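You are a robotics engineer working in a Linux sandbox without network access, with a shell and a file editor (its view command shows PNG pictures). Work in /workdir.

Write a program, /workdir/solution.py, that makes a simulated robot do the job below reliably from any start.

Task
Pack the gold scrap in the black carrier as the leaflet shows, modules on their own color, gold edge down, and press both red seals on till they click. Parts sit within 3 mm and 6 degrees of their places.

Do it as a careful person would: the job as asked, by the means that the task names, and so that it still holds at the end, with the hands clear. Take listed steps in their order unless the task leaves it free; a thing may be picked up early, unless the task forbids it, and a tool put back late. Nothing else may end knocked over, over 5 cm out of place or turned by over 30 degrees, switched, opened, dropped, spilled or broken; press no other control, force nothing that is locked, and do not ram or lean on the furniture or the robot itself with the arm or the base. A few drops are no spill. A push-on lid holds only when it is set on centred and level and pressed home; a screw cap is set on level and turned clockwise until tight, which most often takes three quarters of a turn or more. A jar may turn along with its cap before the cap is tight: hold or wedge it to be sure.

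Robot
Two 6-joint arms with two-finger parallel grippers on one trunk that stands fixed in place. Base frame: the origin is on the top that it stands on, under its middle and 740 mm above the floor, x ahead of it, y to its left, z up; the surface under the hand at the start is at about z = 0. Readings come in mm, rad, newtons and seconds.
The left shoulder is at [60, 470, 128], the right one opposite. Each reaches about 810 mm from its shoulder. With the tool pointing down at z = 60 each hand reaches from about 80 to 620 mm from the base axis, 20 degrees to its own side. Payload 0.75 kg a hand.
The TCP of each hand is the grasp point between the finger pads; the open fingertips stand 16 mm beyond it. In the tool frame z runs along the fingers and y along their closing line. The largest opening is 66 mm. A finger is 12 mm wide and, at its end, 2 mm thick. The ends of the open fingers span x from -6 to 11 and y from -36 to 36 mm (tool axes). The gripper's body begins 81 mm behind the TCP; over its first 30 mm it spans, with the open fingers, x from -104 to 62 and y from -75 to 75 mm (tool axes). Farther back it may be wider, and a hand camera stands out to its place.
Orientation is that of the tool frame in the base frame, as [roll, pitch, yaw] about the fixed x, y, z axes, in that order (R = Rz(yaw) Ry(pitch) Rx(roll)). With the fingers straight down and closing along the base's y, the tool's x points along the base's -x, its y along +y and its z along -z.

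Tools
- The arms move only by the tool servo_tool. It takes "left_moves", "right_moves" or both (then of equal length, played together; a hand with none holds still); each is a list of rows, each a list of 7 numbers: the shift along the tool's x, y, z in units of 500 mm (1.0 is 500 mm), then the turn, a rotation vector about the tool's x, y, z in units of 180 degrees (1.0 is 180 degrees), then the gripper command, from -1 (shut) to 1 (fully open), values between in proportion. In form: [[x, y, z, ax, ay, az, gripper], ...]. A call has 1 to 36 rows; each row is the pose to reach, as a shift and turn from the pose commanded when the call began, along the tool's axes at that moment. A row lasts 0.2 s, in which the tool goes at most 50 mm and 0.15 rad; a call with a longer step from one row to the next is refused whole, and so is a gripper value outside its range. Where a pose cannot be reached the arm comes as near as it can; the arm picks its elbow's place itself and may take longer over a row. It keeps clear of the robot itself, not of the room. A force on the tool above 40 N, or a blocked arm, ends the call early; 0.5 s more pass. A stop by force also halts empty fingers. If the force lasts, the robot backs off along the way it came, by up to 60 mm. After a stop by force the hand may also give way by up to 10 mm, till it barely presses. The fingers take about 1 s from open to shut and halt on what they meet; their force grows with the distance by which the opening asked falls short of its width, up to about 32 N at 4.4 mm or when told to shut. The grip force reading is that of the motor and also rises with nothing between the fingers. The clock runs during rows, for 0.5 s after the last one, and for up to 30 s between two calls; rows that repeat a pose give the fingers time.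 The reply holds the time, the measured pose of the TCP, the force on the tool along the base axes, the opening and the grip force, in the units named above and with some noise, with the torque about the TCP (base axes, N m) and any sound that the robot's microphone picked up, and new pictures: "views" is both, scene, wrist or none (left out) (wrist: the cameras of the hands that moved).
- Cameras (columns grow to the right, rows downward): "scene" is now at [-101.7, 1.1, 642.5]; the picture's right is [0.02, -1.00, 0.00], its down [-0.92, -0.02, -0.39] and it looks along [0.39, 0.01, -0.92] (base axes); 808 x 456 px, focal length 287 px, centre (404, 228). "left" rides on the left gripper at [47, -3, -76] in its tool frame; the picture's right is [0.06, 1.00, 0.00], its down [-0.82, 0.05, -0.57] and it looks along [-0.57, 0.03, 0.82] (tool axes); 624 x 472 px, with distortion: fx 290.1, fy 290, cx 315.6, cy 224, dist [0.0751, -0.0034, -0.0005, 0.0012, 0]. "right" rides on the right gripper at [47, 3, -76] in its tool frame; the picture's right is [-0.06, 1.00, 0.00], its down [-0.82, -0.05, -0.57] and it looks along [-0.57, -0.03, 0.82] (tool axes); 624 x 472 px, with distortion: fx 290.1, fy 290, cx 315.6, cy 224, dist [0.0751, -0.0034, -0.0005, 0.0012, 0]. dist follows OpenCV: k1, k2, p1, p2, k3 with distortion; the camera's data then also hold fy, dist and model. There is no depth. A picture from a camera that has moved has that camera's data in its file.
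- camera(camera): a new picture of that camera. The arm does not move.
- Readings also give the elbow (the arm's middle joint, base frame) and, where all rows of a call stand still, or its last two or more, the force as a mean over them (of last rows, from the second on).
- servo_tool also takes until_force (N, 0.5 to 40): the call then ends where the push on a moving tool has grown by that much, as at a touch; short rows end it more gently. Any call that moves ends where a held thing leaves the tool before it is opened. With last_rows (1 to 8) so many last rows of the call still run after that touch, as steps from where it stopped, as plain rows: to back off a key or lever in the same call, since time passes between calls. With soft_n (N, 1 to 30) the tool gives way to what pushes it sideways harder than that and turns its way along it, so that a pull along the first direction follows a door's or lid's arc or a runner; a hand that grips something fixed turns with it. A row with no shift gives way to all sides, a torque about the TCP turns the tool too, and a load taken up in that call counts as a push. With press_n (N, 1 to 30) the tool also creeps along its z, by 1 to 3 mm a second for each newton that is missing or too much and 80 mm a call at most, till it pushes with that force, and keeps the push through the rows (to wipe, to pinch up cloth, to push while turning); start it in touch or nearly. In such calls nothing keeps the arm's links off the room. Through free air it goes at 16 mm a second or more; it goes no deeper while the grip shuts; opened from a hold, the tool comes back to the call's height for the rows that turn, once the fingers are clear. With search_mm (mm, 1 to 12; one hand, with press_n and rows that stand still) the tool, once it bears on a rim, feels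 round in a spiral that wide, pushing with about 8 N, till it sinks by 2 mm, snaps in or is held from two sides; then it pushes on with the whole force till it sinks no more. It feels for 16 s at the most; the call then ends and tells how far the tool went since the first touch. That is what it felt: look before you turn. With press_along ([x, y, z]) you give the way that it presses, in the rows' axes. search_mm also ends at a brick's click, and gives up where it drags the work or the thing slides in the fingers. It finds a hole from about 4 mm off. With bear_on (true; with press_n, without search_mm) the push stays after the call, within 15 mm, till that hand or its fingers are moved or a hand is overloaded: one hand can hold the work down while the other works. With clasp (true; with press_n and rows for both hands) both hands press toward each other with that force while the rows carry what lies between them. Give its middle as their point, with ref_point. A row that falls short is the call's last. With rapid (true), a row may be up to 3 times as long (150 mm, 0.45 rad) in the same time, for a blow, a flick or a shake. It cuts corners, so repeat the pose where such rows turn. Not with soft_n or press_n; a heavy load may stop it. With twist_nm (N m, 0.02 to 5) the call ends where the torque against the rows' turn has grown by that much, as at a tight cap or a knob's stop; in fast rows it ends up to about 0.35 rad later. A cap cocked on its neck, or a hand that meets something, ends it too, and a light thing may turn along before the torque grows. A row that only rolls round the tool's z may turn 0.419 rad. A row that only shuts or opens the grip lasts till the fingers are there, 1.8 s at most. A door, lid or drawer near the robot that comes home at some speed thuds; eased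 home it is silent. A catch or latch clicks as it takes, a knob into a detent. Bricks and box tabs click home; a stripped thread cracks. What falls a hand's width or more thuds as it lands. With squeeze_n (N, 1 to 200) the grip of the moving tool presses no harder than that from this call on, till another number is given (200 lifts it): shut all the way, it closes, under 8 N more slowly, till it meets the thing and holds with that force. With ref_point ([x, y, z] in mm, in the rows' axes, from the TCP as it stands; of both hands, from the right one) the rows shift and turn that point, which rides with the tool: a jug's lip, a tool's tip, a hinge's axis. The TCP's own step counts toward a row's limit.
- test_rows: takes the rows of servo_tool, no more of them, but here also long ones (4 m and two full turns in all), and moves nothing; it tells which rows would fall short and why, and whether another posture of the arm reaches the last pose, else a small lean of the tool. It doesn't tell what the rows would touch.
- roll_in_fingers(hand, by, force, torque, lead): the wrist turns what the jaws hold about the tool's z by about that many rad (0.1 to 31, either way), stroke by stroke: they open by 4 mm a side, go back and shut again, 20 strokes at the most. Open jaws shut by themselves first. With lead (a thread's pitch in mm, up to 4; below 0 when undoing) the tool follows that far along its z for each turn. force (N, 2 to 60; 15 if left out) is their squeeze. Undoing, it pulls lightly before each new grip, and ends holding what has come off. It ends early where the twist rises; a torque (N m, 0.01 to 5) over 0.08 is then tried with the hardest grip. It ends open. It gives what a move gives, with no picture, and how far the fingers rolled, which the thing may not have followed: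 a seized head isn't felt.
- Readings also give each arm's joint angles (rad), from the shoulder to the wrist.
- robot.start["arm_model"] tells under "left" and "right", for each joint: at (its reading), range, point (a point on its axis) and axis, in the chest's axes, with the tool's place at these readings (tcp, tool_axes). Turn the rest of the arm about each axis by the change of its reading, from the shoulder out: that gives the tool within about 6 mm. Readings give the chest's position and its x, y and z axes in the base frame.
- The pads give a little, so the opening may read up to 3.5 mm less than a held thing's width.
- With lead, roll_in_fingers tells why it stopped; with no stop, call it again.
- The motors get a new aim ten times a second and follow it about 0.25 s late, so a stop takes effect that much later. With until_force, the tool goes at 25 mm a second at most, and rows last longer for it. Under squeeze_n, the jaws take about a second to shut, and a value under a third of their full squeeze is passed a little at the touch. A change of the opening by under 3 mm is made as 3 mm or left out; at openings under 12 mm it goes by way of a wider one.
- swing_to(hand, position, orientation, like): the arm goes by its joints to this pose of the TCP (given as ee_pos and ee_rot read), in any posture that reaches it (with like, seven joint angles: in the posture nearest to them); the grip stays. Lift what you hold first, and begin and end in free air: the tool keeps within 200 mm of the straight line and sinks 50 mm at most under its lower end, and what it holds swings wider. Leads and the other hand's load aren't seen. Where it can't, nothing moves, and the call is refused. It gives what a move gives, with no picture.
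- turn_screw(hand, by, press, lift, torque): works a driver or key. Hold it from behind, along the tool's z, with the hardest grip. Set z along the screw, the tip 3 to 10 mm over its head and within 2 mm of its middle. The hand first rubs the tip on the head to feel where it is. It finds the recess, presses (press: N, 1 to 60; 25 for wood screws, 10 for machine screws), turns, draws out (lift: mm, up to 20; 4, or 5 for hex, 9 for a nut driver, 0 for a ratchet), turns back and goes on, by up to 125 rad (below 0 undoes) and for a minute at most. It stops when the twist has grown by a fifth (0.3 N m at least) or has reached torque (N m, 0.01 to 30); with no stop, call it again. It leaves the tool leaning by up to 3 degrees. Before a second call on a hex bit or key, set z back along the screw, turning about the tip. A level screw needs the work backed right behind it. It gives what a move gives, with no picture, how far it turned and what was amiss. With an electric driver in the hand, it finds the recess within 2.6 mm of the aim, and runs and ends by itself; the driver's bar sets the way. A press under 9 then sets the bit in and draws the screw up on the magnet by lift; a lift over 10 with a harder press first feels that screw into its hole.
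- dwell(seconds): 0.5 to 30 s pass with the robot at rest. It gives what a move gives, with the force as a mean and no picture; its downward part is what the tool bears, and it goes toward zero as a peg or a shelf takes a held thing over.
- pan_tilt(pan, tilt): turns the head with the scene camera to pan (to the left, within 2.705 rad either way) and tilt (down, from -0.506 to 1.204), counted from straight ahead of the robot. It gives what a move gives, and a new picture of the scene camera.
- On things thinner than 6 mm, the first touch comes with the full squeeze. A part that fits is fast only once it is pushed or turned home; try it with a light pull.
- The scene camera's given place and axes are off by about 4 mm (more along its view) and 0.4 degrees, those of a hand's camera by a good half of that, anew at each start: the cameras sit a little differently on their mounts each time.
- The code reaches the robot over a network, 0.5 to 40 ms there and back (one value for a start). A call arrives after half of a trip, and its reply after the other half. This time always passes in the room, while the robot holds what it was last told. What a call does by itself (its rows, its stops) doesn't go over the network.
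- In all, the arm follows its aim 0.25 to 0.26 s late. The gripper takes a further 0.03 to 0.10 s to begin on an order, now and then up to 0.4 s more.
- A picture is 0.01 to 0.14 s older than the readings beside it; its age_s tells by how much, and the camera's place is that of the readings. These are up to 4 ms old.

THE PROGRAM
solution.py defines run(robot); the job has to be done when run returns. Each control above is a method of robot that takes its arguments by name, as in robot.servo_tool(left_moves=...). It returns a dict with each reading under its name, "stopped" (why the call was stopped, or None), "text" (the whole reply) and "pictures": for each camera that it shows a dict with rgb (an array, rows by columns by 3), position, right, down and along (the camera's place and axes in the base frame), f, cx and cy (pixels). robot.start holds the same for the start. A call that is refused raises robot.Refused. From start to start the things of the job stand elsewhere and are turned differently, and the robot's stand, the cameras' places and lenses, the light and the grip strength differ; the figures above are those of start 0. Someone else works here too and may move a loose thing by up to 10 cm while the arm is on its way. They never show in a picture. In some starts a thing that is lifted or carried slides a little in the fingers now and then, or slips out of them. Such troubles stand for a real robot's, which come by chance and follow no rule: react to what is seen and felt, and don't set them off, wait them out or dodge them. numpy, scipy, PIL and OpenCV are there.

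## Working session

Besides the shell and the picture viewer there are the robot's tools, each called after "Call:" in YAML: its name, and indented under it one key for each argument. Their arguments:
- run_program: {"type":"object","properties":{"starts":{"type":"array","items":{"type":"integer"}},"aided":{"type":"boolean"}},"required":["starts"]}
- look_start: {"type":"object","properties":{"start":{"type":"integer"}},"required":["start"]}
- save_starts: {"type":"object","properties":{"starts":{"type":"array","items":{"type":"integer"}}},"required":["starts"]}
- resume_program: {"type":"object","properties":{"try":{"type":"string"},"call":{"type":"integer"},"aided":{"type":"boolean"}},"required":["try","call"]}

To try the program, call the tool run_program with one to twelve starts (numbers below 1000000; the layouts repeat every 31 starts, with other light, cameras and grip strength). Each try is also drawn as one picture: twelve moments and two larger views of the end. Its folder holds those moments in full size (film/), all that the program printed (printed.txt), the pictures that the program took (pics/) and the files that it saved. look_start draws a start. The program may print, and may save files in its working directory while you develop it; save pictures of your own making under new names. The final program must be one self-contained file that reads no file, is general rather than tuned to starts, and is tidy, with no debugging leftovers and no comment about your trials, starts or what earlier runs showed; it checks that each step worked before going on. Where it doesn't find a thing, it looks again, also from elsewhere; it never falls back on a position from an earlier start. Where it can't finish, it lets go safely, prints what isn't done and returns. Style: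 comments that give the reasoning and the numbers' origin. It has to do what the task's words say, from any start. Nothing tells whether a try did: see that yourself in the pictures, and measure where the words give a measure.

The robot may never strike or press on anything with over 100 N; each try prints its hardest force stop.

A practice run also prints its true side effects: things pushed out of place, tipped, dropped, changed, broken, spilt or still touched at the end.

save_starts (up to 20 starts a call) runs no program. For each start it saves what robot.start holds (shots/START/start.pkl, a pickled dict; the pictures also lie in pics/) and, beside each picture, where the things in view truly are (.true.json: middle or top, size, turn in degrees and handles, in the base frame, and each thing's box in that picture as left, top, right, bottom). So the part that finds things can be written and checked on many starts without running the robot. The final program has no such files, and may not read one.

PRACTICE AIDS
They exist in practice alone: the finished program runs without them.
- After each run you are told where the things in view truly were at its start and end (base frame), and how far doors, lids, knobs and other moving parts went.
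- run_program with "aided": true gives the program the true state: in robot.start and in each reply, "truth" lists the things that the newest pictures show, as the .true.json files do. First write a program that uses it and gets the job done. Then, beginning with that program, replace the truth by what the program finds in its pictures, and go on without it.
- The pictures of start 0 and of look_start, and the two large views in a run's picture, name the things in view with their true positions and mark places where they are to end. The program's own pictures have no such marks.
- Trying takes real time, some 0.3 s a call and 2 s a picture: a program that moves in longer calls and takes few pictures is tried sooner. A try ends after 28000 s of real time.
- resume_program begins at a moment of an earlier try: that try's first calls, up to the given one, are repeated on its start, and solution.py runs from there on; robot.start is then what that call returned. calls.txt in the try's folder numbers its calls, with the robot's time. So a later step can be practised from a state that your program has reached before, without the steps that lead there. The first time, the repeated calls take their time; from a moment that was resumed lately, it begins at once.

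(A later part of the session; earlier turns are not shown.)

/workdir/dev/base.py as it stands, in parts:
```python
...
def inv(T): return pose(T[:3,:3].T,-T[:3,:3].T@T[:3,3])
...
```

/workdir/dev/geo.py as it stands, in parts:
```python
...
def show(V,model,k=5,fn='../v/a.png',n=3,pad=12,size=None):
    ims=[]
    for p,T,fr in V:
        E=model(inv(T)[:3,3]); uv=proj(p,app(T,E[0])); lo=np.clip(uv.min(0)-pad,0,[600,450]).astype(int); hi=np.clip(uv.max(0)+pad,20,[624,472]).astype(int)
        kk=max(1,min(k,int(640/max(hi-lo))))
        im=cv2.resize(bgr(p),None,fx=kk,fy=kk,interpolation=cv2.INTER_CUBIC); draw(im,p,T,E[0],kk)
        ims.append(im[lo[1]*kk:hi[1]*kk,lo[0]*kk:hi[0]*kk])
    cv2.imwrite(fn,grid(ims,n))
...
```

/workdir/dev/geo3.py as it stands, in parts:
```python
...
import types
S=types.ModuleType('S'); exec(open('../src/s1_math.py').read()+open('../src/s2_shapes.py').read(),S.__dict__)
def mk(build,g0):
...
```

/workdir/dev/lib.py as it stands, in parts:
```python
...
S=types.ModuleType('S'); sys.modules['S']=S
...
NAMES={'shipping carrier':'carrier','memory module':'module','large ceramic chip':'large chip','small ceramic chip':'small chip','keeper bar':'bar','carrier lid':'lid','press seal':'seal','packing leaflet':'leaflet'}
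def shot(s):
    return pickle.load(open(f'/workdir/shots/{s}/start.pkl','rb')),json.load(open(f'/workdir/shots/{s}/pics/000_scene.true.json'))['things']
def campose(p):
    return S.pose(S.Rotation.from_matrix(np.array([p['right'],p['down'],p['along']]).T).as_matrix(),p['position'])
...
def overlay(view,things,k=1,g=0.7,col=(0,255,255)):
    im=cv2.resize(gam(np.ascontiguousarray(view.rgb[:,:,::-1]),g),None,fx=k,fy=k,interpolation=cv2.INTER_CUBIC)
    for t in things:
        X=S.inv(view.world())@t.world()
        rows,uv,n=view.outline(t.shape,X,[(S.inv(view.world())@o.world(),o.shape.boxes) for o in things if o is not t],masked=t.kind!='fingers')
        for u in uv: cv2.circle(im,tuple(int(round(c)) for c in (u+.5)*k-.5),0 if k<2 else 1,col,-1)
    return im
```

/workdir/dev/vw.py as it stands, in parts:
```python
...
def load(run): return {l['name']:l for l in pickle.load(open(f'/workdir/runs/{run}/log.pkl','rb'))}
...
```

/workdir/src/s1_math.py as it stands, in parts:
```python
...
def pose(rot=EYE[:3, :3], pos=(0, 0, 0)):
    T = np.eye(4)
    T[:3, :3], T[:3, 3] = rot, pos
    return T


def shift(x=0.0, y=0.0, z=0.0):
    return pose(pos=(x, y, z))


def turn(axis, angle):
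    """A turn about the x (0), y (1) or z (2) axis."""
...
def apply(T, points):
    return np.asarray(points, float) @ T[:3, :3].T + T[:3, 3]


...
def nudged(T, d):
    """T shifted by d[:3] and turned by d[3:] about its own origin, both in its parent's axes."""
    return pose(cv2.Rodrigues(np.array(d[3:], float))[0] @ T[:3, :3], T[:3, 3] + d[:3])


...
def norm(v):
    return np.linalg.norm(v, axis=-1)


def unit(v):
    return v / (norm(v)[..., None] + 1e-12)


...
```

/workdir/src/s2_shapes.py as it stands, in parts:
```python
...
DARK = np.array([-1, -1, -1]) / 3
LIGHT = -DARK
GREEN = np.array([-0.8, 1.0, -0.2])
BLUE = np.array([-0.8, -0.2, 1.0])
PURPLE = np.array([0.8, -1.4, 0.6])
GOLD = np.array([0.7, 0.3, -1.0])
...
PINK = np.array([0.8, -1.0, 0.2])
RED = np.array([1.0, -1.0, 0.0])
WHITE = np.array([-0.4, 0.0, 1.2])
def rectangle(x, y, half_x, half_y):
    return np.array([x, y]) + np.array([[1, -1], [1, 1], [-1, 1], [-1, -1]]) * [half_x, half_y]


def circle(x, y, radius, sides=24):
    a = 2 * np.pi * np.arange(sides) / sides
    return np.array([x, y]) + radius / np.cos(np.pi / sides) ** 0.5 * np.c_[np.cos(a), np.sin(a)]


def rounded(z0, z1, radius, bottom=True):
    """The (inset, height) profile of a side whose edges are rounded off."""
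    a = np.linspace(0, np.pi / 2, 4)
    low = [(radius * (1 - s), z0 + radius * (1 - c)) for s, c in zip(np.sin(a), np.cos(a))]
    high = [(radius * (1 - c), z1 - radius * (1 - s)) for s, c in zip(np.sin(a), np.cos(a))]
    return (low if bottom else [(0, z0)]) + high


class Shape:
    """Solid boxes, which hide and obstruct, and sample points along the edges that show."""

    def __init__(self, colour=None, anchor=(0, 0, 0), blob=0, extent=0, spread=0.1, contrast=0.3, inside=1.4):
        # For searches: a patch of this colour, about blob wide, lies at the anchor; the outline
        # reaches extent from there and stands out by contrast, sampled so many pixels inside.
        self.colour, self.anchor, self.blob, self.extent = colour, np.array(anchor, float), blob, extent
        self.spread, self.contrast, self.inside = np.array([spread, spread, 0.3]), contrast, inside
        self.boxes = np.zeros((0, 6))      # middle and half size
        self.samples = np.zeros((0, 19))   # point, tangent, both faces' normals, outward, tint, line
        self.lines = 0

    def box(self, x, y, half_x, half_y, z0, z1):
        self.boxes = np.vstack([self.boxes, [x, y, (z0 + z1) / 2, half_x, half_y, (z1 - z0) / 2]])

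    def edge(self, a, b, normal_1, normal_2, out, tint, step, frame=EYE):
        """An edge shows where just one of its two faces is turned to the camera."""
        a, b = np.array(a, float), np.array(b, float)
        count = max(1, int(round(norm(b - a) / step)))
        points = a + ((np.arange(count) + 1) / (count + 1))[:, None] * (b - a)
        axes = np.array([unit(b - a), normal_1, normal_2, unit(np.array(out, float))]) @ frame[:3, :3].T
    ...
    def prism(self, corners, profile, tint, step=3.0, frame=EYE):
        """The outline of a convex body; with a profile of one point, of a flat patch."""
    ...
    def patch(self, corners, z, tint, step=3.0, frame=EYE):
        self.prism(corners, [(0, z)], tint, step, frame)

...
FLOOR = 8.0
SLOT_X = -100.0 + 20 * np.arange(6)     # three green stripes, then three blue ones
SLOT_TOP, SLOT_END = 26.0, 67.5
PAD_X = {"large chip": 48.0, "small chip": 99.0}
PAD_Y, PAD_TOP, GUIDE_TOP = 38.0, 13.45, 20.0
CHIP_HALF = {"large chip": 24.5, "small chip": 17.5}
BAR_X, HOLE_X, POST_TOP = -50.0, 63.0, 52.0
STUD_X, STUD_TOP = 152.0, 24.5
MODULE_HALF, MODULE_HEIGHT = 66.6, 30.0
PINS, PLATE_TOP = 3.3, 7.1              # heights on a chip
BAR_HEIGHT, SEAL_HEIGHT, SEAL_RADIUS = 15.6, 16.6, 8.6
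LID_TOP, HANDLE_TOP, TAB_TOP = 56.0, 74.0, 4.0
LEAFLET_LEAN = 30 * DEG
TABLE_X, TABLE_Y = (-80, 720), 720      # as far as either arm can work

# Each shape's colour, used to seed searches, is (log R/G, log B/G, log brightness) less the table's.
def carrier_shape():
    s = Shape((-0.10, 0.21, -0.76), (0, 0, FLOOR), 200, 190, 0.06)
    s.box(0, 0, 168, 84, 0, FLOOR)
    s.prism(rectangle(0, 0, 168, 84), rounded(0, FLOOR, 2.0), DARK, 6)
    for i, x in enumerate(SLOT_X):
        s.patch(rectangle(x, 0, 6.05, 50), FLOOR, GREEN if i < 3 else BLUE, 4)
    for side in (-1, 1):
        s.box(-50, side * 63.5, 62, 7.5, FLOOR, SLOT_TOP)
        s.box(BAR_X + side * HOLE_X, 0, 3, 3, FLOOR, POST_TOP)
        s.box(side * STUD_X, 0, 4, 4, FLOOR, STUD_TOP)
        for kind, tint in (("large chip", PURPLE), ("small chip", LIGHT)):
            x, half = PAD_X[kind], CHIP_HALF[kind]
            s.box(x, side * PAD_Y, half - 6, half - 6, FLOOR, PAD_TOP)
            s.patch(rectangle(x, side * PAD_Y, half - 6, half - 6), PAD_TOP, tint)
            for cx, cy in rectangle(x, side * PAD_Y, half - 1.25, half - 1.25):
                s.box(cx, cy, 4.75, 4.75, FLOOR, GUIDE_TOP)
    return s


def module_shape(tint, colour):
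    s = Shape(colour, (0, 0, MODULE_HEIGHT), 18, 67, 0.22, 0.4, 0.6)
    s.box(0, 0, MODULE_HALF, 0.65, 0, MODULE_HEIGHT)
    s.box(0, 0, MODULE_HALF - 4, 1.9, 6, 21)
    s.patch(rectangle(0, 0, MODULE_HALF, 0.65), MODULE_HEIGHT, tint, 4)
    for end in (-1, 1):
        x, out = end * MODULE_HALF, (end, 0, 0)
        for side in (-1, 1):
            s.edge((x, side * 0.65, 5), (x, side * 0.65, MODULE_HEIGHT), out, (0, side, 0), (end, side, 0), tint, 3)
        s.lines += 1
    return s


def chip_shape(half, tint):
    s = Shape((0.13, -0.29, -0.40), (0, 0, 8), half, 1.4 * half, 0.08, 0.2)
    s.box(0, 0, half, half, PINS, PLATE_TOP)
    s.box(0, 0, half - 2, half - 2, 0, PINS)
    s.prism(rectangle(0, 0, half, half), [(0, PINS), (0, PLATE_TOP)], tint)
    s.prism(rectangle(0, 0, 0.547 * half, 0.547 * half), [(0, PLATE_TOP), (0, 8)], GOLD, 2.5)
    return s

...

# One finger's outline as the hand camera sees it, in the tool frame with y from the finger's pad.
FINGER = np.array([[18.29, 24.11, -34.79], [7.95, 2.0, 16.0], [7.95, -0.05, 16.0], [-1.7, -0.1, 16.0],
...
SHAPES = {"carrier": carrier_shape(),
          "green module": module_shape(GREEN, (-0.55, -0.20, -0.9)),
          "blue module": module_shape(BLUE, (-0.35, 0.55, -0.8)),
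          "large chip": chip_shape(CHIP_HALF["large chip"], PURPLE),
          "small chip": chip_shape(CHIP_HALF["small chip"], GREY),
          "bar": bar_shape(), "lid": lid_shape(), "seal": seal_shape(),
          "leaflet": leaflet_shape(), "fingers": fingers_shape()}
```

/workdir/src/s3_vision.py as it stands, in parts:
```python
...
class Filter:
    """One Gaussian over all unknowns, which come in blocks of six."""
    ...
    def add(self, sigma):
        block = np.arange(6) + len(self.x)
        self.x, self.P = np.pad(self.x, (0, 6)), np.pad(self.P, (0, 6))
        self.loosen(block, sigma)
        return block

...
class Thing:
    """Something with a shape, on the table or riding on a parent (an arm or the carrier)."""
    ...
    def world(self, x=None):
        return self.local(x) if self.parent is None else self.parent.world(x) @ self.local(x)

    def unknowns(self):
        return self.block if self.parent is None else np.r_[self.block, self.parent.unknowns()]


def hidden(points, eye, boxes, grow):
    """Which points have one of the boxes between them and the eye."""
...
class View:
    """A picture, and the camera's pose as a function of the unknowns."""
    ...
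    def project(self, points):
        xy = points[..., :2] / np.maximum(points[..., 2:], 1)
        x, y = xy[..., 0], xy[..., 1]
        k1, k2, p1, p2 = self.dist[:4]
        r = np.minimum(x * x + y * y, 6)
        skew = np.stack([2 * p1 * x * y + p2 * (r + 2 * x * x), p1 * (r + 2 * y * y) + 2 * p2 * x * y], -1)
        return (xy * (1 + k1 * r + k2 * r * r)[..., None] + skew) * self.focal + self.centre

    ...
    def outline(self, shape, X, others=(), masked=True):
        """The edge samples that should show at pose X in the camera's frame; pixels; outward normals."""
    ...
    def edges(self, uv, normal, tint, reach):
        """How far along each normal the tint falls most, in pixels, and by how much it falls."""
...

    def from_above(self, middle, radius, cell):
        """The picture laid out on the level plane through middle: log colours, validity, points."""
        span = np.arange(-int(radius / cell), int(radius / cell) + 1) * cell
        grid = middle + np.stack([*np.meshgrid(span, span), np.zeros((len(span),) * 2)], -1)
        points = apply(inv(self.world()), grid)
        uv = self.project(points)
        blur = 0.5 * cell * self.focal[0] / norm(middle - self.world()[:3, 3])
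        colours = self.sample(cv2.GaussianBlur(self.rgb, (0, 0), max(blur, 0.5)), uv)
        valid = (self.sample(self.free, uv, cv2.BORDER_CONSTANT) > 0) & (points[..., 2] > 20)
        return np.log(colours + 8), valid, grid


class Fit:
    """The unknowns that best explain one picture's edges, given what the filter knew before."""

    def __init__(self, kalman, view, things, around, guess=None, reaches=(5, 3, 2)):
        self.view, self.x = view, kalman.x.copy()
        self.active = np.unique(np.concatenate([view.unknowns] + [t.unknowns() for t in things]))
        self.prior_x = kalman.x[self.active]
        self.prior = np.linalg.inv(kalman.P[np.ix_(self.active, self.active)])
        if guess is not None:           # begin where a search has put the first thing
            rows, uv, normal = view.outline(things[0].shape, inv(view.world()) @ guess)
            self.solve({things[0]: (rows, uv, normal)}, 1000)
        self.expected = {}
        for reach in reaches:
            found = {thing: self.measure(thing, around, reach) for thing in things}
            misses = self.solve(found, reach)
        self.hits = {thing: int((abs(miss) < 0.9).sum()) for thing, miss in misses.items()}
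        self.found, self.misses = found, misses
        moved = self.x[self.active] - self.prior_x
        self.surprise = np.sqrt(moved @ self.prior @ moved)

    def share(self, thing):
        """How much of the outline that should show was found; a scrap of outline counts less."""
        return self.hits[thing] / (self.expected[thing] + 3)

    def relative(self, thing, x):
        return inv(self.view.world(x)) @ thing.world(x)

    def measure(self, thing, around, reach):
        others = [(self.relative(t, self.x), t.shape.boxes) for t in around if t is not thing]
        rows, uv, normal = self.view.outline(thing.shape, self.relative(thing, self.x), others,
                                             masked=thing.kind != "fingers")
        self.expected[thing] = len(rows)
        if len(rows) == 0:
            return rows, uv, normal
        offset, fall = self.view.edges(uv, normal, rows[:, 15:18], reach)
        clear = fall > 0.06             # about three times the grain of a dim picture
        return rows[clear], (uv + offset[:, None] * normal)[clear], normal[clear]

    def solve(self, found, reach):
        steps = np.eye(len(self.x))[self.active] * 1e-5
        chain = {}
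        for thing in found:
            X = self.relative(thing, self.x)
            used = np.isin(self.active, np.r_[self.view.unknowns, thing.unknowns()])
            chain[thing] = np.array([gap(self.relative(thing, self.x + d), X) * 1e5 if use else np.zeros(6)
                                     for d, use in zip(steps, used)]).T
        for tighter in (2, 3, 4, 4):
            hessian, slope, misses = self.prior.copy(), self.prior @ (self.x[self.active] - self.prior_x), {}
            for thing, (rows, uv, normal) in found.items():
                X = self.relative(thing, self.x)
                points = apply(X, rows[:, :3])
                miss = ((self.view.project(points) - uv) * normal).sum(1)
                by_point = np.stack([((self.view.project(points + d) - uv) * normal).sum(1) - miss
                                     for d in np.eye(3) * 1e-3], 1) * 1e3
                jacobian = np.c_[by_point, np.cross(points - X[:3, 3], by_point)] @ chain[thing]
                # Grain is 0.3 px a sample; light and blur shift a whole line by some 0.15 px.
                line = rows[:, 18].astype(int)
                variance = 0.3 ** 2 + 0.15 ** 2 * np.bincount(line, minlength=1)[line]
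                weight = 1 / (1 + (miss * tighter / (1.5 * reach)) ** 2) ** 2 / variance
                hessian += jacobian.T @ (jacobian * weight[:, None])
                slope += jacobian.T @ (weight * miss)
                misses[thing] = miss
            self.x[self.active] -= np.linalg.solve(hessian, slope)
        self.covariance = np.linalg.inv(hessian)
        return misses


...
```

View /workdir/v/a.png

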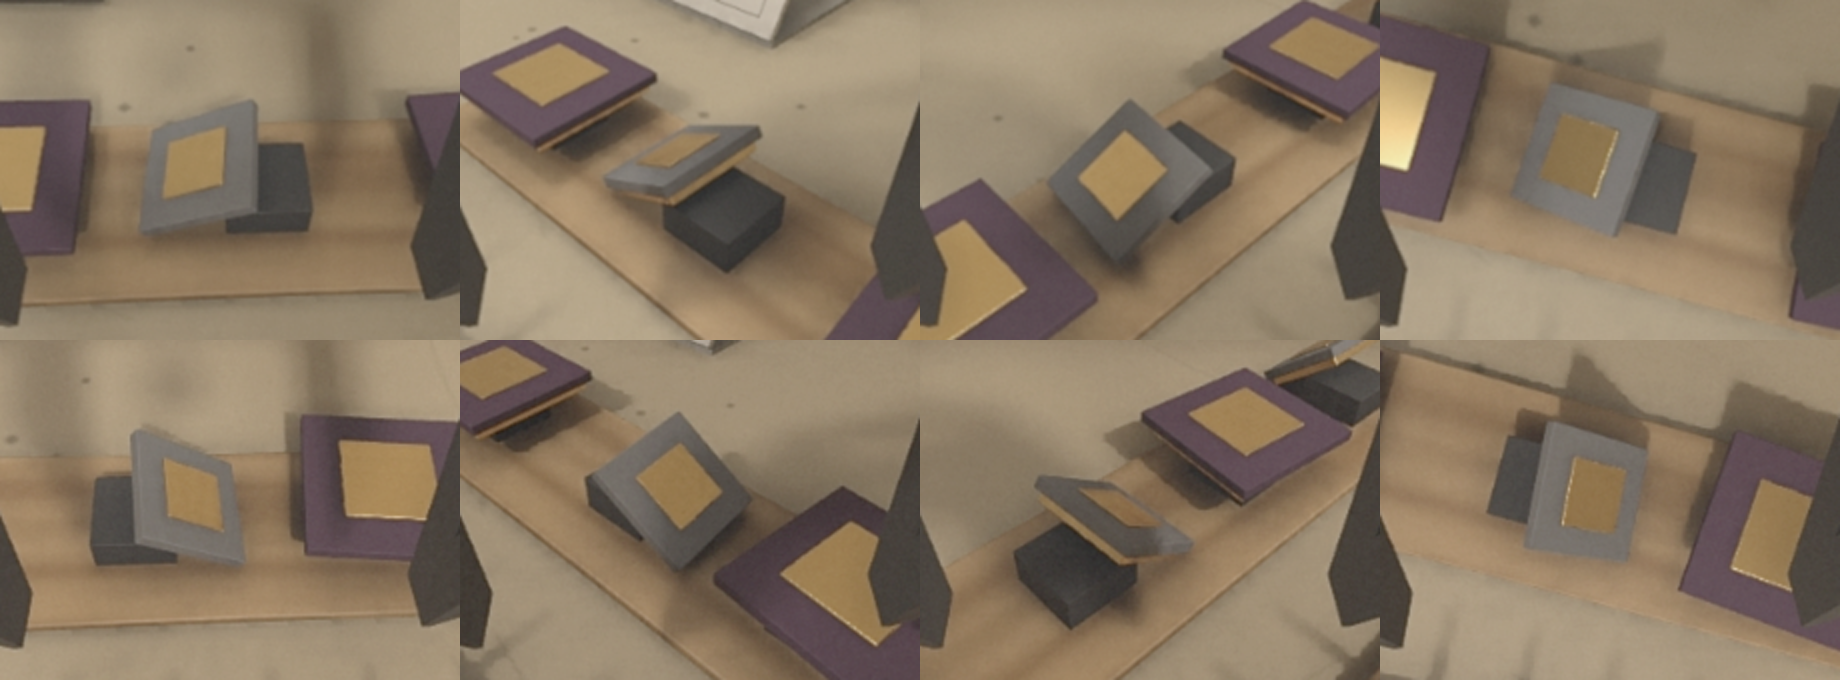

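View /workdir/v/b.png

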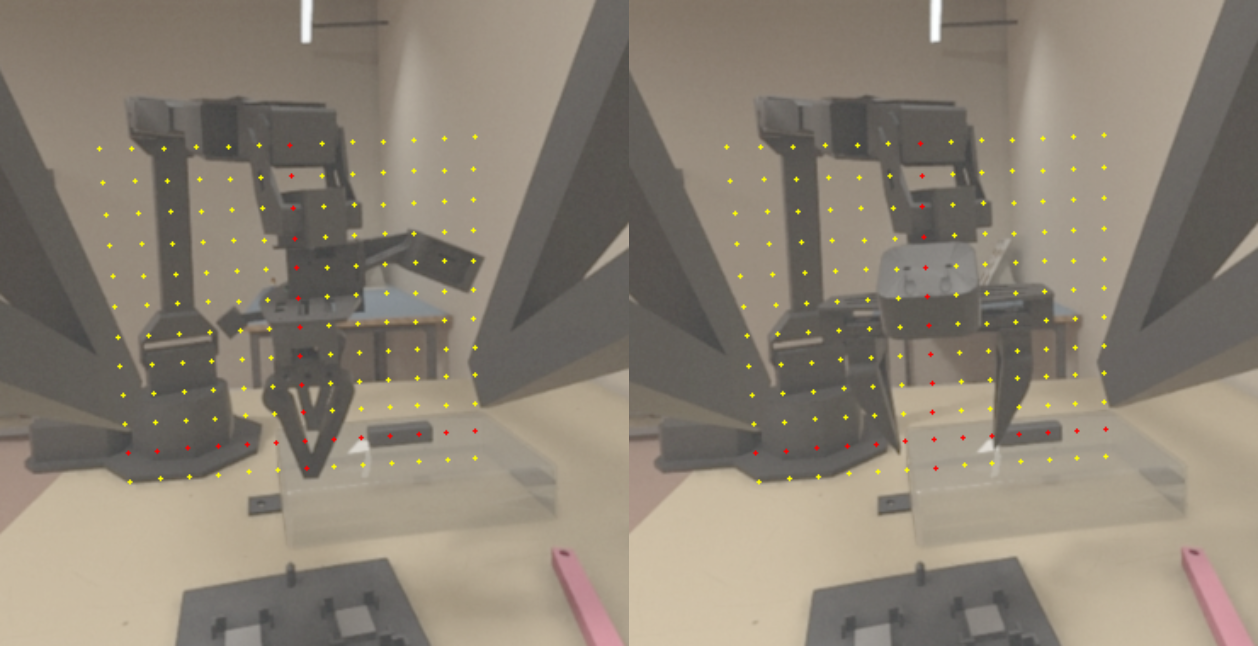

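```bash
cd /workdir; python3 - <<'E'
import re
p='src/s2_shapes.py'; s=open(p).read()
a=s.index('class Shape:'); b=s.index('    def box(self')
s=s[:a]+'''class Shape:
    """Solid boxes, which hide and obstruct, and sample points along the edges that show."""

    def __init__(self, colour=None, anchor=(0, 0, 0), blob=0, extent=0, period=360, spread=0.1, contrast=0.3):
        # For searches: a patch of this colour, about blob wide, lies round the anchor.  The outline
        # reaches extent from there, repeats after period degrees and stands out by contrast.
        self.colour, self.anchor, self.blob, self.extent = colour, np.array(anchor, float), blob, extent
        self.period, self.spread, self.contrast = period, np.array([spread, spread, 0.3]), contrast
        self.boxes = np.zeros((0, 6))      # middle and half size
        self.samples = np.zeros((0, 19))   # point, tangent, both faces' normals, outward, tint, line
        self.lines = 0

'''+s[b:]
a=s.index('# Each shape\'s colour'); b=s.index('# One finger\'s outline')
s=s[:a]+'''# Each shape's colour, used to seed searches, is (log R/G, log B/G, log brightness) less the table's.
def carrier_shape():
    s = Shape((-0.10, 0.21, -0.76), (0, 0, FLOOR), 250, 190, 360, 0.06)
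    s.box(0, 0, 168, 84, 0, FLOOR)
    s.prism(rectangle(0, 0, 168, 84), rounded(0, FLOOR, 2.0), DARK, 6)
    for i, x in enumerate(SLOT_X):
        s.patch(rectangle(x, 0, 6.05, 50), FLOOR, GREEN if i < 3 else BLUE, 4)
    for side in (-1, 1):
        s.box(BAR_X, side * 63.5, 62, 7.5, FLOOR, SLOT_TOP)
        s.box(BAR_X + side * HOLE_X, 0, 3, 3, FLOOR, POST_TOP)
        s.box(side * STUD_X, 0, 4, 4, FLOOR, STUD_TOP)
        for kind, tint in (("large chip", PURPLE), ("small chip", LIGHT)):
            x, half = PAD_X[kind], CHIP_HALF[kind]
            s.box(x, side * PAD_Y, half - 6, half - 6, FLOOR, PAD_TOP)
            s.patch(rectangle(x, side * PAD_Y, half - 6, half - 6), PAD_TOP, tint)
            for cx, cy in rectangle(x, side * PAD_Y, half - 1.25, half - 1.25):
                s.box(cx, cy, 4.75, 4.75, FLOOR, GUIDE_TOP)
    return s


def rack_shape():
    """The wooden rack with its modules in it."""
    s = Shape((0.05, -0.02, -0.7), (0, 0, RACK_FLOOR), 150, 105, 180, 0.1)
    s.box(0, 0, 72, 79, 0, RACK_FLOOR)
    s.prism(rectangle(0, 0, 72, 79), [(0, 0), (0, RACK_FLOOR)], DARK, 8)
    for side in (-1, 1):
        s.box(side * 55, 0, 6, 79, RACK_FLOOR, 20)
    for y in RACK_Y:
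        s.prism(rectangle(0, y, MODULE_HALF, 1.3), [(0, RACK_FLOOR), (0, RACK_FLOOR + MODULE_HEIGHT)], DARK, 8)
    return s


def module_shape(tint, colour):
    s = Shape(colour, (0, 0, MODULE_HEIGHT), 18, 67, 180, 0.22, 0.4)
    s.box(0, 0, MODULE_HALF, 0.65, 0, MODULE_HEIGHT)
    s.box(0, 0, MODULE_HALF - 5, 1.9, 6.5, 20)
    s.patch(rectangle(0, 0, MODULE_HALF, 0.65), MODULE_HEIGHT, tint, 4)
    for end in (-1, 1):
        x, out = end * MODULE_HALF, (end, 0, 0)
        for side in (-1, 1):
            s.edge((x, side * 0.65, 5), (x, side * 0.65, MODULE_HEIGHT), out, (0, side, 0), (end, side, 0), tint, 3)
        s.lines += 1
    return s


def chip_shape(half, tint):
    s = Shape((0.13, -0.29, -0.40), (0, 0, 8), half, 1.4 * half, 90, 0.08, 0.2)
    s.box(0, 0, half, half, PINS, PLATE_TOP)
    s.box(0, 0, half - 2, half - 2, 0, PINS)
    s.prism(rectangle(0, 0, half, half), [(0, PINS), (0, PLATE_TOP)], tint)
    s.prism(rectangle(0, 0, 0.547 * half, 0.547 * half), [(0, PLATE_TOP), (0, 8)], GOLD, 2.5)
    return s


def bar_shape():
    s = Shape((0.52, 0.34, -0.40), (0, 0, BAR_HEIGHT), 100, 70, 180, 0.2)
    s.box(0, 0, 70, 7.9, 0, BAR_HEIGHT)
    s.prism(rectangle(0, 0, 70, 7.9), [(0, 0), (0, BAR_HEIGHT)], PINK)
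    for side in (-1, 1):
        s.patch(circle(side * HOLE_X, 0, 3.75, 12), BAR_HEIGHT, DARK)
    return s


def lid_shape():
    s = Shape((-0.04, 0.10, -0.35), (0, 0, LID_TOP), 170, 170, 180, 0.05)
    s.box(0, 0, 130, 79, 0, LID_TOP)
    s.box(0, 0, 35, 9, LID_TOP, HANDLE_TOP)
    s.prism(rectangle(0, 0, 34.7, 8.9), rounded(LID_TOP - 1.5, HANDLE_TOP, 3.0), DARK)
    for side in (-1, 1):
        s.box(side * 148, 0, 18, 16, 0, TAB_TOP)
        s.prism(rectangle(side * 148, 0, 18, 16.1), [(0, 0), (0, TAB_TOP)], DARK)
    return s


def seal_shape():
    s = Shape((1.13, 0.07, -0.74), (0, 0, 0.7 * SEAL_HEIGHT), 20, 15, 1, 0.3, 0.7)
    s.box(0, 0, SEAL_RADIUS - 1, SEAL_RADIUS - 1, 0, SEAL_HEIGHT)
    s.prism(circle(0, 0, SEAL_RADIUS), [(0, 0), (0, SEAL_HEIGHT)], RED, 2.5)
    return s


def leaflet_shape():
    """A board that leans back; the origin is the middle of its front edge on the table."""
    s = Shape((-0.06, 0.13, 0.06), (15, 0, 30), 400, 230, 360, 0.05, 0.15)
    for z in range(0, 265, 15):
        front = (z + 5) * np.tan(LEAFLET_LEAN)
        s.box((front + 195) / 2, 0, (195 - front) / 2, 211, z, z + 15)
    face = turn(1, LEAFLET_LEAN - np.pi / 2)
    for side in (-1, 1):
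        s.edge((0, side * 210, 0), (160, side * 210, 0), (0, 0, 1), (0, 0, -1), (0, side, 0), WHITE, 5, face)
        s.lines += 1
    s.edge((0, -210, 0), (0, 210, 0), (0, 0, 1), (0, 0, -1), (-1, 0, 0), WHITE, 10, face)
    return s


'''+s[b:]
s=s.replace('''LEAFLET_LEAN = 30''','''RACK_Y, RACK_FLOOR = -65.0 + 26 * np.arange(6), 8.0
PEDESTAL_TOP = 16.0                     # the chips wait on foam blocks
LEAFLET_LEAN = 30''')
s=s.replace('''"leaflet": leaflet_shape(),''','''"rack": rack_shape(), "leaflet": leaflet_shape(),''')
open(p,'w').write(s)

p='src/s3_vision.py'; s=open(p).read()
a=s.index('class Fit:')
s=s[:a]+'''class Fit:
    """The unknowns that best explain a thing's edges in a picture, given what was known before."""

    def __init__(self, kalman, view, thing, around, guess=None):
        self.view, self.thing, self.x = view, thing, kalman.x.copy()
        self.active = np.unique(np.r_[view.unknowns, thing.unknowns()])
        self.prior_x, self.covariance = kalman.x[self.active], kalman.P[np.ix_(self.active, self.active)]
        self.prior = np.linalg.inv(self.covariance)
        self.hits = self.share = self.surprise = 0
        rows, uv, normal = view.outline(thing.shape, self.relative(self.x) if guess is None
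                                        else inv(view.world()) @ guess, masked=thing.kind != "fingers")
        self.expected = len(rows)
        if len(rows) < 6:
            return
        # Edges are sought as far as the filter's doubt reaches, then ever closer.
        jacobian = self.misses(rows, uv, normal)[1] @ self.chain()
        doubt = np.sqrt(((jacobian @ self.covariance) * jacobian).sum(1))
        reach = int(np.clip(2.5 * np.percentile(doubt, 80) + 2, 2, 16 if guess is None else 5))
        if guess is not None:
            self.solve(rows, uv, normal, 1000)
        for reach in [r for r in (reach, reach // 2 + 1, reach // 4 + 1) if r > 2] + [2, 2]:
            others = [(inv(view.world(self.x)) @ t.world(self.x), t.shape.boxes) for t in around if t is not thing]
            rows, uv, normal = view.outline(thing.shape, self.relative(self.x), others, thing.kind != "fingers")
            self.expected = len(rows)
            if len(rows) < 6:
                return
            offset, fall = view.edges(uv, normal, rows[:, 15:18], reach)
            clear = fall > 0.06         # about three times the grain of a dim picture
            miss = self.solve(rows[clear], (uv + offset[:, None] * normal)[clear], normal[clear], reach)
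        self.hits = int((abs(miss) < 0.9).sum())
        self.share = self.hits / (self.expected + 3)    # a mere scrap of outline counts less
        moved = self.x[self.active] - self.prior_x
        self.surprise = np.sqrt(moved @ self.prior @ moved)

    def relative(self, x):
        return inv(self.view.world(x)) @ self.thing.world(x)

    def chain(self):
        """How the thing's pose before the camera changes with each unknown."""
        X = self.relative(self.x)
        return np.array([gap(self.relative(self.x + d), X) for d in np.eye(len(self.x))[self.active] * 1e-5]).T * 1e5

    def misses(self, rows, uv, normal):
        """How far the model's edges lie beyond the found ones, and how that changes with the pose."""
        X = self.relative(self.x)
        points = apply(X, rows[:, :3])
        miss = ((self.view.project(points) - uv) * normal).sum(1)
        by_point = np.stack([((self.view.project(points + d) - uv) * normal).sum(1) - miss
                             for d in np.eye(3) * 1e-3], 1) * 1e3
        return miss, np.c_[by_point, np.cross(points - X[:3, 3], by_point)]

    def solve(self, rows, uv, normal, reach):
        chain, line = self.chain(), rows[:, 18].astype(int)
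        # Grain is 0.3 px a sample; light and blur shift a whole line by some 0.15 px.
        variance = 0.3 ** 2 + 0.15 ** 2 * np.bincount(line, minlength=1)[line]
        for tighter in (2, 3, 4, 4):
            miss, jacobian = self.misses(rows, uv, normal)
            jacobian = jacobian @ chain
            weight = 1 / (1 + (miss * tighter / (1.5 * reach)) ** 2) ** 2 / variance
            self.covariance = np.linalg.inv(self.prior + jacobian.T @ (jacobian * weight[:, None]))
            self.x[self.active] -= self.covariance @ (self.prior @ (self.x[self.active] - self.prior_x)
                                                      + jacobian.T @ (weight * miss))
        return miss


def seeds(view, shape, height, middle, radius, around):
    """Where, on the level plane at this height, the shape's colour is densest; the best first."""
    cell = 2.0
    logs, valid, grid = view.from_above(np.r_[middle[:2], height], radius, cell)
    valid &= (grid[..., 0] > TABLE_X[0]) & (grid[..., 0] < TABLE_X[1]) & (abs(grid[..., 1]) < TABLE_Y)
    colours = np.stack([logs[..., 0] - logs[..., 1], logs[..., 2] - logs[..., 1], logs.mean(2)], -1)
    off = (colours - view.table_colour() - shape.colour) / shape.spread
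    size = max(3, int(shape.blob / cell))
    density = cv2.GaussianBlur(np.exp(-0.5 * (off ** 2).sum(2)) * valid, (0, 0), size / 3.5)
    peaks = (density == maximum_filter(density, size)) & (density > 0.08)
    points = grid[peaks][np.argsort(-density[peaks])]
    eye = view.world()[:3, 3]
    for thing in around:
        back = inv(thing.world())
        points = points[~hidden(apply(back, points), apply(back, eye), thing.shape.boxes, -1.0)]
    return points


def match(view, shape, seed, turns, radius):
    """Slide the shape's outline, in each of these orientations, round a seed: best (score, pose)."""
    camera = view.world()
    eye = camera[:3, 3]
    cell = max(norm(seed - eye) / view.focal[0], shape.extent / 120, radius / 60)
    reach = int(radius / cell)
    logs, valid, _ = view.from_above(seed, radius + 1.7 * shape.extent + 8 * cell, cell)
    middle, levels, best = len(valid) // 2, {}, (0.0, shift(*seed) @ turns[0] @ shift(*-shape.anchor))

    def window(image, at):
        return image[at[1] - reach:at[1] + reach + 1, at[0] - reach:at[0] + reach + 1]

    def lay(points):
        return (eye + (points - eye) * ((seed[2] - eye[2]) / (points[:, 2] - eye[2]))[:, None] - seed)[:, :2] / cell

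    for rotation in turns:
        T = shift(*seed) @ rotation @ shift(*-shape.anchor)
        rows, _, _ = view.outline(shape, inv(camera) @ T, masked=False)
        rows = rows[::len(rows) // 120 + 1]
        at = lay(apply(T, rows[:, :3]))
        along = unit(lay(apply(T, rows[:, :3] + 0.05 * rows[:, 3:6])) - at)
        normal = np.c_[along[:, 1], -along[:, 0]]
        normal *= np.sign(((lay(apply(T, rows[:, :3] + 0.05 * rows[:, 12:15])) - at) * normal).sum(1))[:, None]
        ends = np.round(np.stack([at - 1.1 * normal, at + 1.8 * normal], 1)).astype(int) + middle
        score = np.zeros((2 * reach + 1,) * 2, np.float32)
        for (inner, outer), tint in zip(np.clip(ends, reach, 2 * middle - reach), rows[:, 15:18]):
            key = tint.tobytes()
            if key not in levels:
                levels[key] = np.where(valid, logs @ tint.astype(np.float32), np.nan) / shape.contrast
            fall = window(levels[key], inner) - window(levels[key], outer)
            score += np.fmin(np.fmax(fall, 0), 1)           # what the fingers hide counts nothing
        row, column = np.unravel_index(score.argmax(), score.shape)
        if score.max() / (len(rows) + 3) > best[0]:
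            best = (score.max() / (len(rows) + 3), shift((column - reach) * cell, (row - reach) * cell) @ T)
    return best


def align(view, shape, T, radius, span):
    """The best match within radius of pose T and span degrees about the upright: coarse, then fine."""
    step = min(15.0, 500 / shape.extent)                    # turns the outline's ends by about 9 mm
    for _ in range(2):
        angles = np.arange(-(span // step), span // step + 1) * step * DEG
        turns = [turn(2, a) @ pose(T[:3, :3]) for a in angles]
        score, T = match(view, shape, apply(T, shape.anchor), turns, radius)
        radius, span, step = 8 + 0.2 * radius, min(span, step), step / 3
    return score, T
'''
s=s.replace('''    def from_above(self''','''    def table_colour(self):
        logs, valid, _ = self.from_above(np.array([330.0, 0, 0]), 400, 8)
        logs = logs[valid] if valid.sum() > 50 else np.log(self.rgb[::8, ::8] + 8).reshape(-1, 3)
        colours = np.c_[logs[:, 0] - logs[:, 1], logs[:, 2] - logs[:, 1], logs.mean(1)]
        colours = colours[colours[:, 2] >= np.median(colours[:, 2])]    # the table is bright,
        colours = colours[colours[:, 1] <= np.median(colours[:, 1])]    # and yellower than paper or the lid
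        return np.median(colours, 0)

    def from_above(self''')
open(p,'w').write(s)
E
cat > dev/t1.py <<'E'
from lib import *
import sys
for s in sys.argv[1:]:
    if '_' in s: L=load(s); p=L['s']['pic']; truth=shot(int(s.split('start')[1])%31)[1]
    else: d,truth=shot(int(s)); p=d['pictures']['scene']
    K=S.Filter(); blk=K.add([3,3,5,.006,.006,.006]); C=campose(p)
    view=S.View(p,lambda x=None:C@S.nudged(S.EYE,(K.x if x is None else x)[blk]),blk)
    found=[]; line=s
    for kind,z,n in (('carrier',0,1),('leaflet',0,1),('rack',0,1),('lid',0,1),('bar',0,1),('seal',0,2),('large chip',16,2),('small chip',16,2)):
        sh=S.SHAPES[kind]; t0=time.time()
        ss=S.seeds(view,sh,z+sh.anchor[2],np.array([320,0,0.]),720,found)[:n+3]
        out=[]
        for seed in ss:
            if 'small' in kind and any(S.norm(seed[:2]-t.world()[:2,3])<20 for t in found): continue
            sc,T=S.align(view,sh,S.shift(*(seed-sh.anchor)),max(8,0.55*sh.blob),sh.period/2)
            th=S.Thing(K,kind,T); f=S.Fit(K,view,th,found); W=th.world(f.x)
            tr=[o['centre'] for o in truth if NAMES.get(o['name'],'?') in kind]
            if kind=='rack': tr=[np.mean([o['centre'] for o in truth if 'module' in o['name']],0)]
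            e=min([np.hypot(*(S.apply(W,[96.5*(kind=='leaflet'),0,0])[:2]-o[:2])) for o in tr]+[999])
            out.append((sc,f.share,e,th,W))
        out.sort(key=lambda o:-o[0])
        line+=f' |{kind[:5]} '+' '.join(f'{100*a:.0f}/{100*b:.0f}e{e:.0f}' for a,b,e,_,_ in out[:n+1])
        for o in out[:n]:
            o[3].base=o[4]
            if o[0]>0.4: found.append(o[3])
    print(line)
    cv2.imwrite(f'../v/s{s}.png',overlay(view,found,2))
E
cd dev; time python3 t1.py 009_start7 009_start21 009_start25 0 4 6 1 2
```

```text
009_start7 |carri 85/98e7 19/12e573 |leafl 97/97e7 91/77e750 |rack 85/72e7 31/17e431 |lid 93/96e8 59/51e999 |bar 83/84e10 |seal 82/92e9 78/92e10 |large 93/97e10 92/93e11 35/27e42 |small 70/54e12 63/48e9 41/25e58
009_start21 |carri 91/100e5 20/11e355 |leafl 97/97e6 91/69e766 |rack 88/63e7 22/13e995 |lid 97/97e6 60/50e999 |bar 89/91e5 |seal 83/92e5 81/92e6 |large 94/88e6 94/97e6 38/37e44 |small 44/28e49 41/27e46 34/25e62
009_start25 |carri 89/99e5 17/6e342 |leafl 97/97e999 87/40e999 |rack 54/50e11 26/13e390 |lid 97/97e6 53/24e569 |bar 90/64e6 |seal 82/92e7 77/91e5 |large 93/85e7 91/85e5 33/12e33 |small 64/53e5 34/20e64 30/16e142
0 |carri 89/99e9 19/6e383 |leafl 83/54e291 57/18e708 |rack 36/22e79 22/6e999 |lid 97/82e7 59/35e474 |bar 81/77e14 |seal 89/91e11 88/91e9 |large  |small 49/29e217 47/27e199
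4 |carri 91/99e4 20/9e413 |leafl 91/91e149 61/23e575 |rack 89/74e5 22/8e818 |lid 97/97e5 61/32e999 |bar 85/91e4 |seal 87/93e5 84/90e4 |large 96/87e5 94/97e4 40/30e43 |small 80/82e5 65/58e6 43/45e46
6 |carri 17/9e711 17/7e636 |leafl 85/37e71 51/14e603 |rack 79/55e3 26/14e437 |lid 96/97e3 60/0e346 |bar 81/86e4 |seal 76/91e3 |large 91/97e5 88/97e4 34/29e37 |small 83/76e3 64/64e4 27/29e45
1 |carri 87/99e3 22/11e627 |leafl 76/26e756 70/29e250 |rack 89/84e2 32/18e392 |lid 96/98e3 63/47e269 |bar 82/88e1 |seal 92/92e2 87/92e2 |large 96/97e5 94/97e5 41/34e37 |small 80/75e4 63/55e4 34/33e50
2 |carri 84/99e1 18/7e383 |leafl 63/11e769 53/11e361 |rack 33/16e32 26/14e375 |lid 69/53e999 58/53e1 |bar 68/70e2 67/70e2 |seal 72/91e3 70/92e4 |large 91/86e7 89/77e7 41/30e37 |small 80/75e4 65/57e6 37/43e43
real	0m43.063s
user	0m42.775s
sys	0m0.689s
```

```bash
cd /workdir; python3 - <<'E'
import cv2,numpy as np
a=cv2.imread('v/s009_start25.png')[100:640,200:1400]; b=cv2.imread('v/s2.png')[100:640,500:1200]
cv2.imwrite('v/a.png',np.hstack([a,b]))
E
```

```text
(no output)
```

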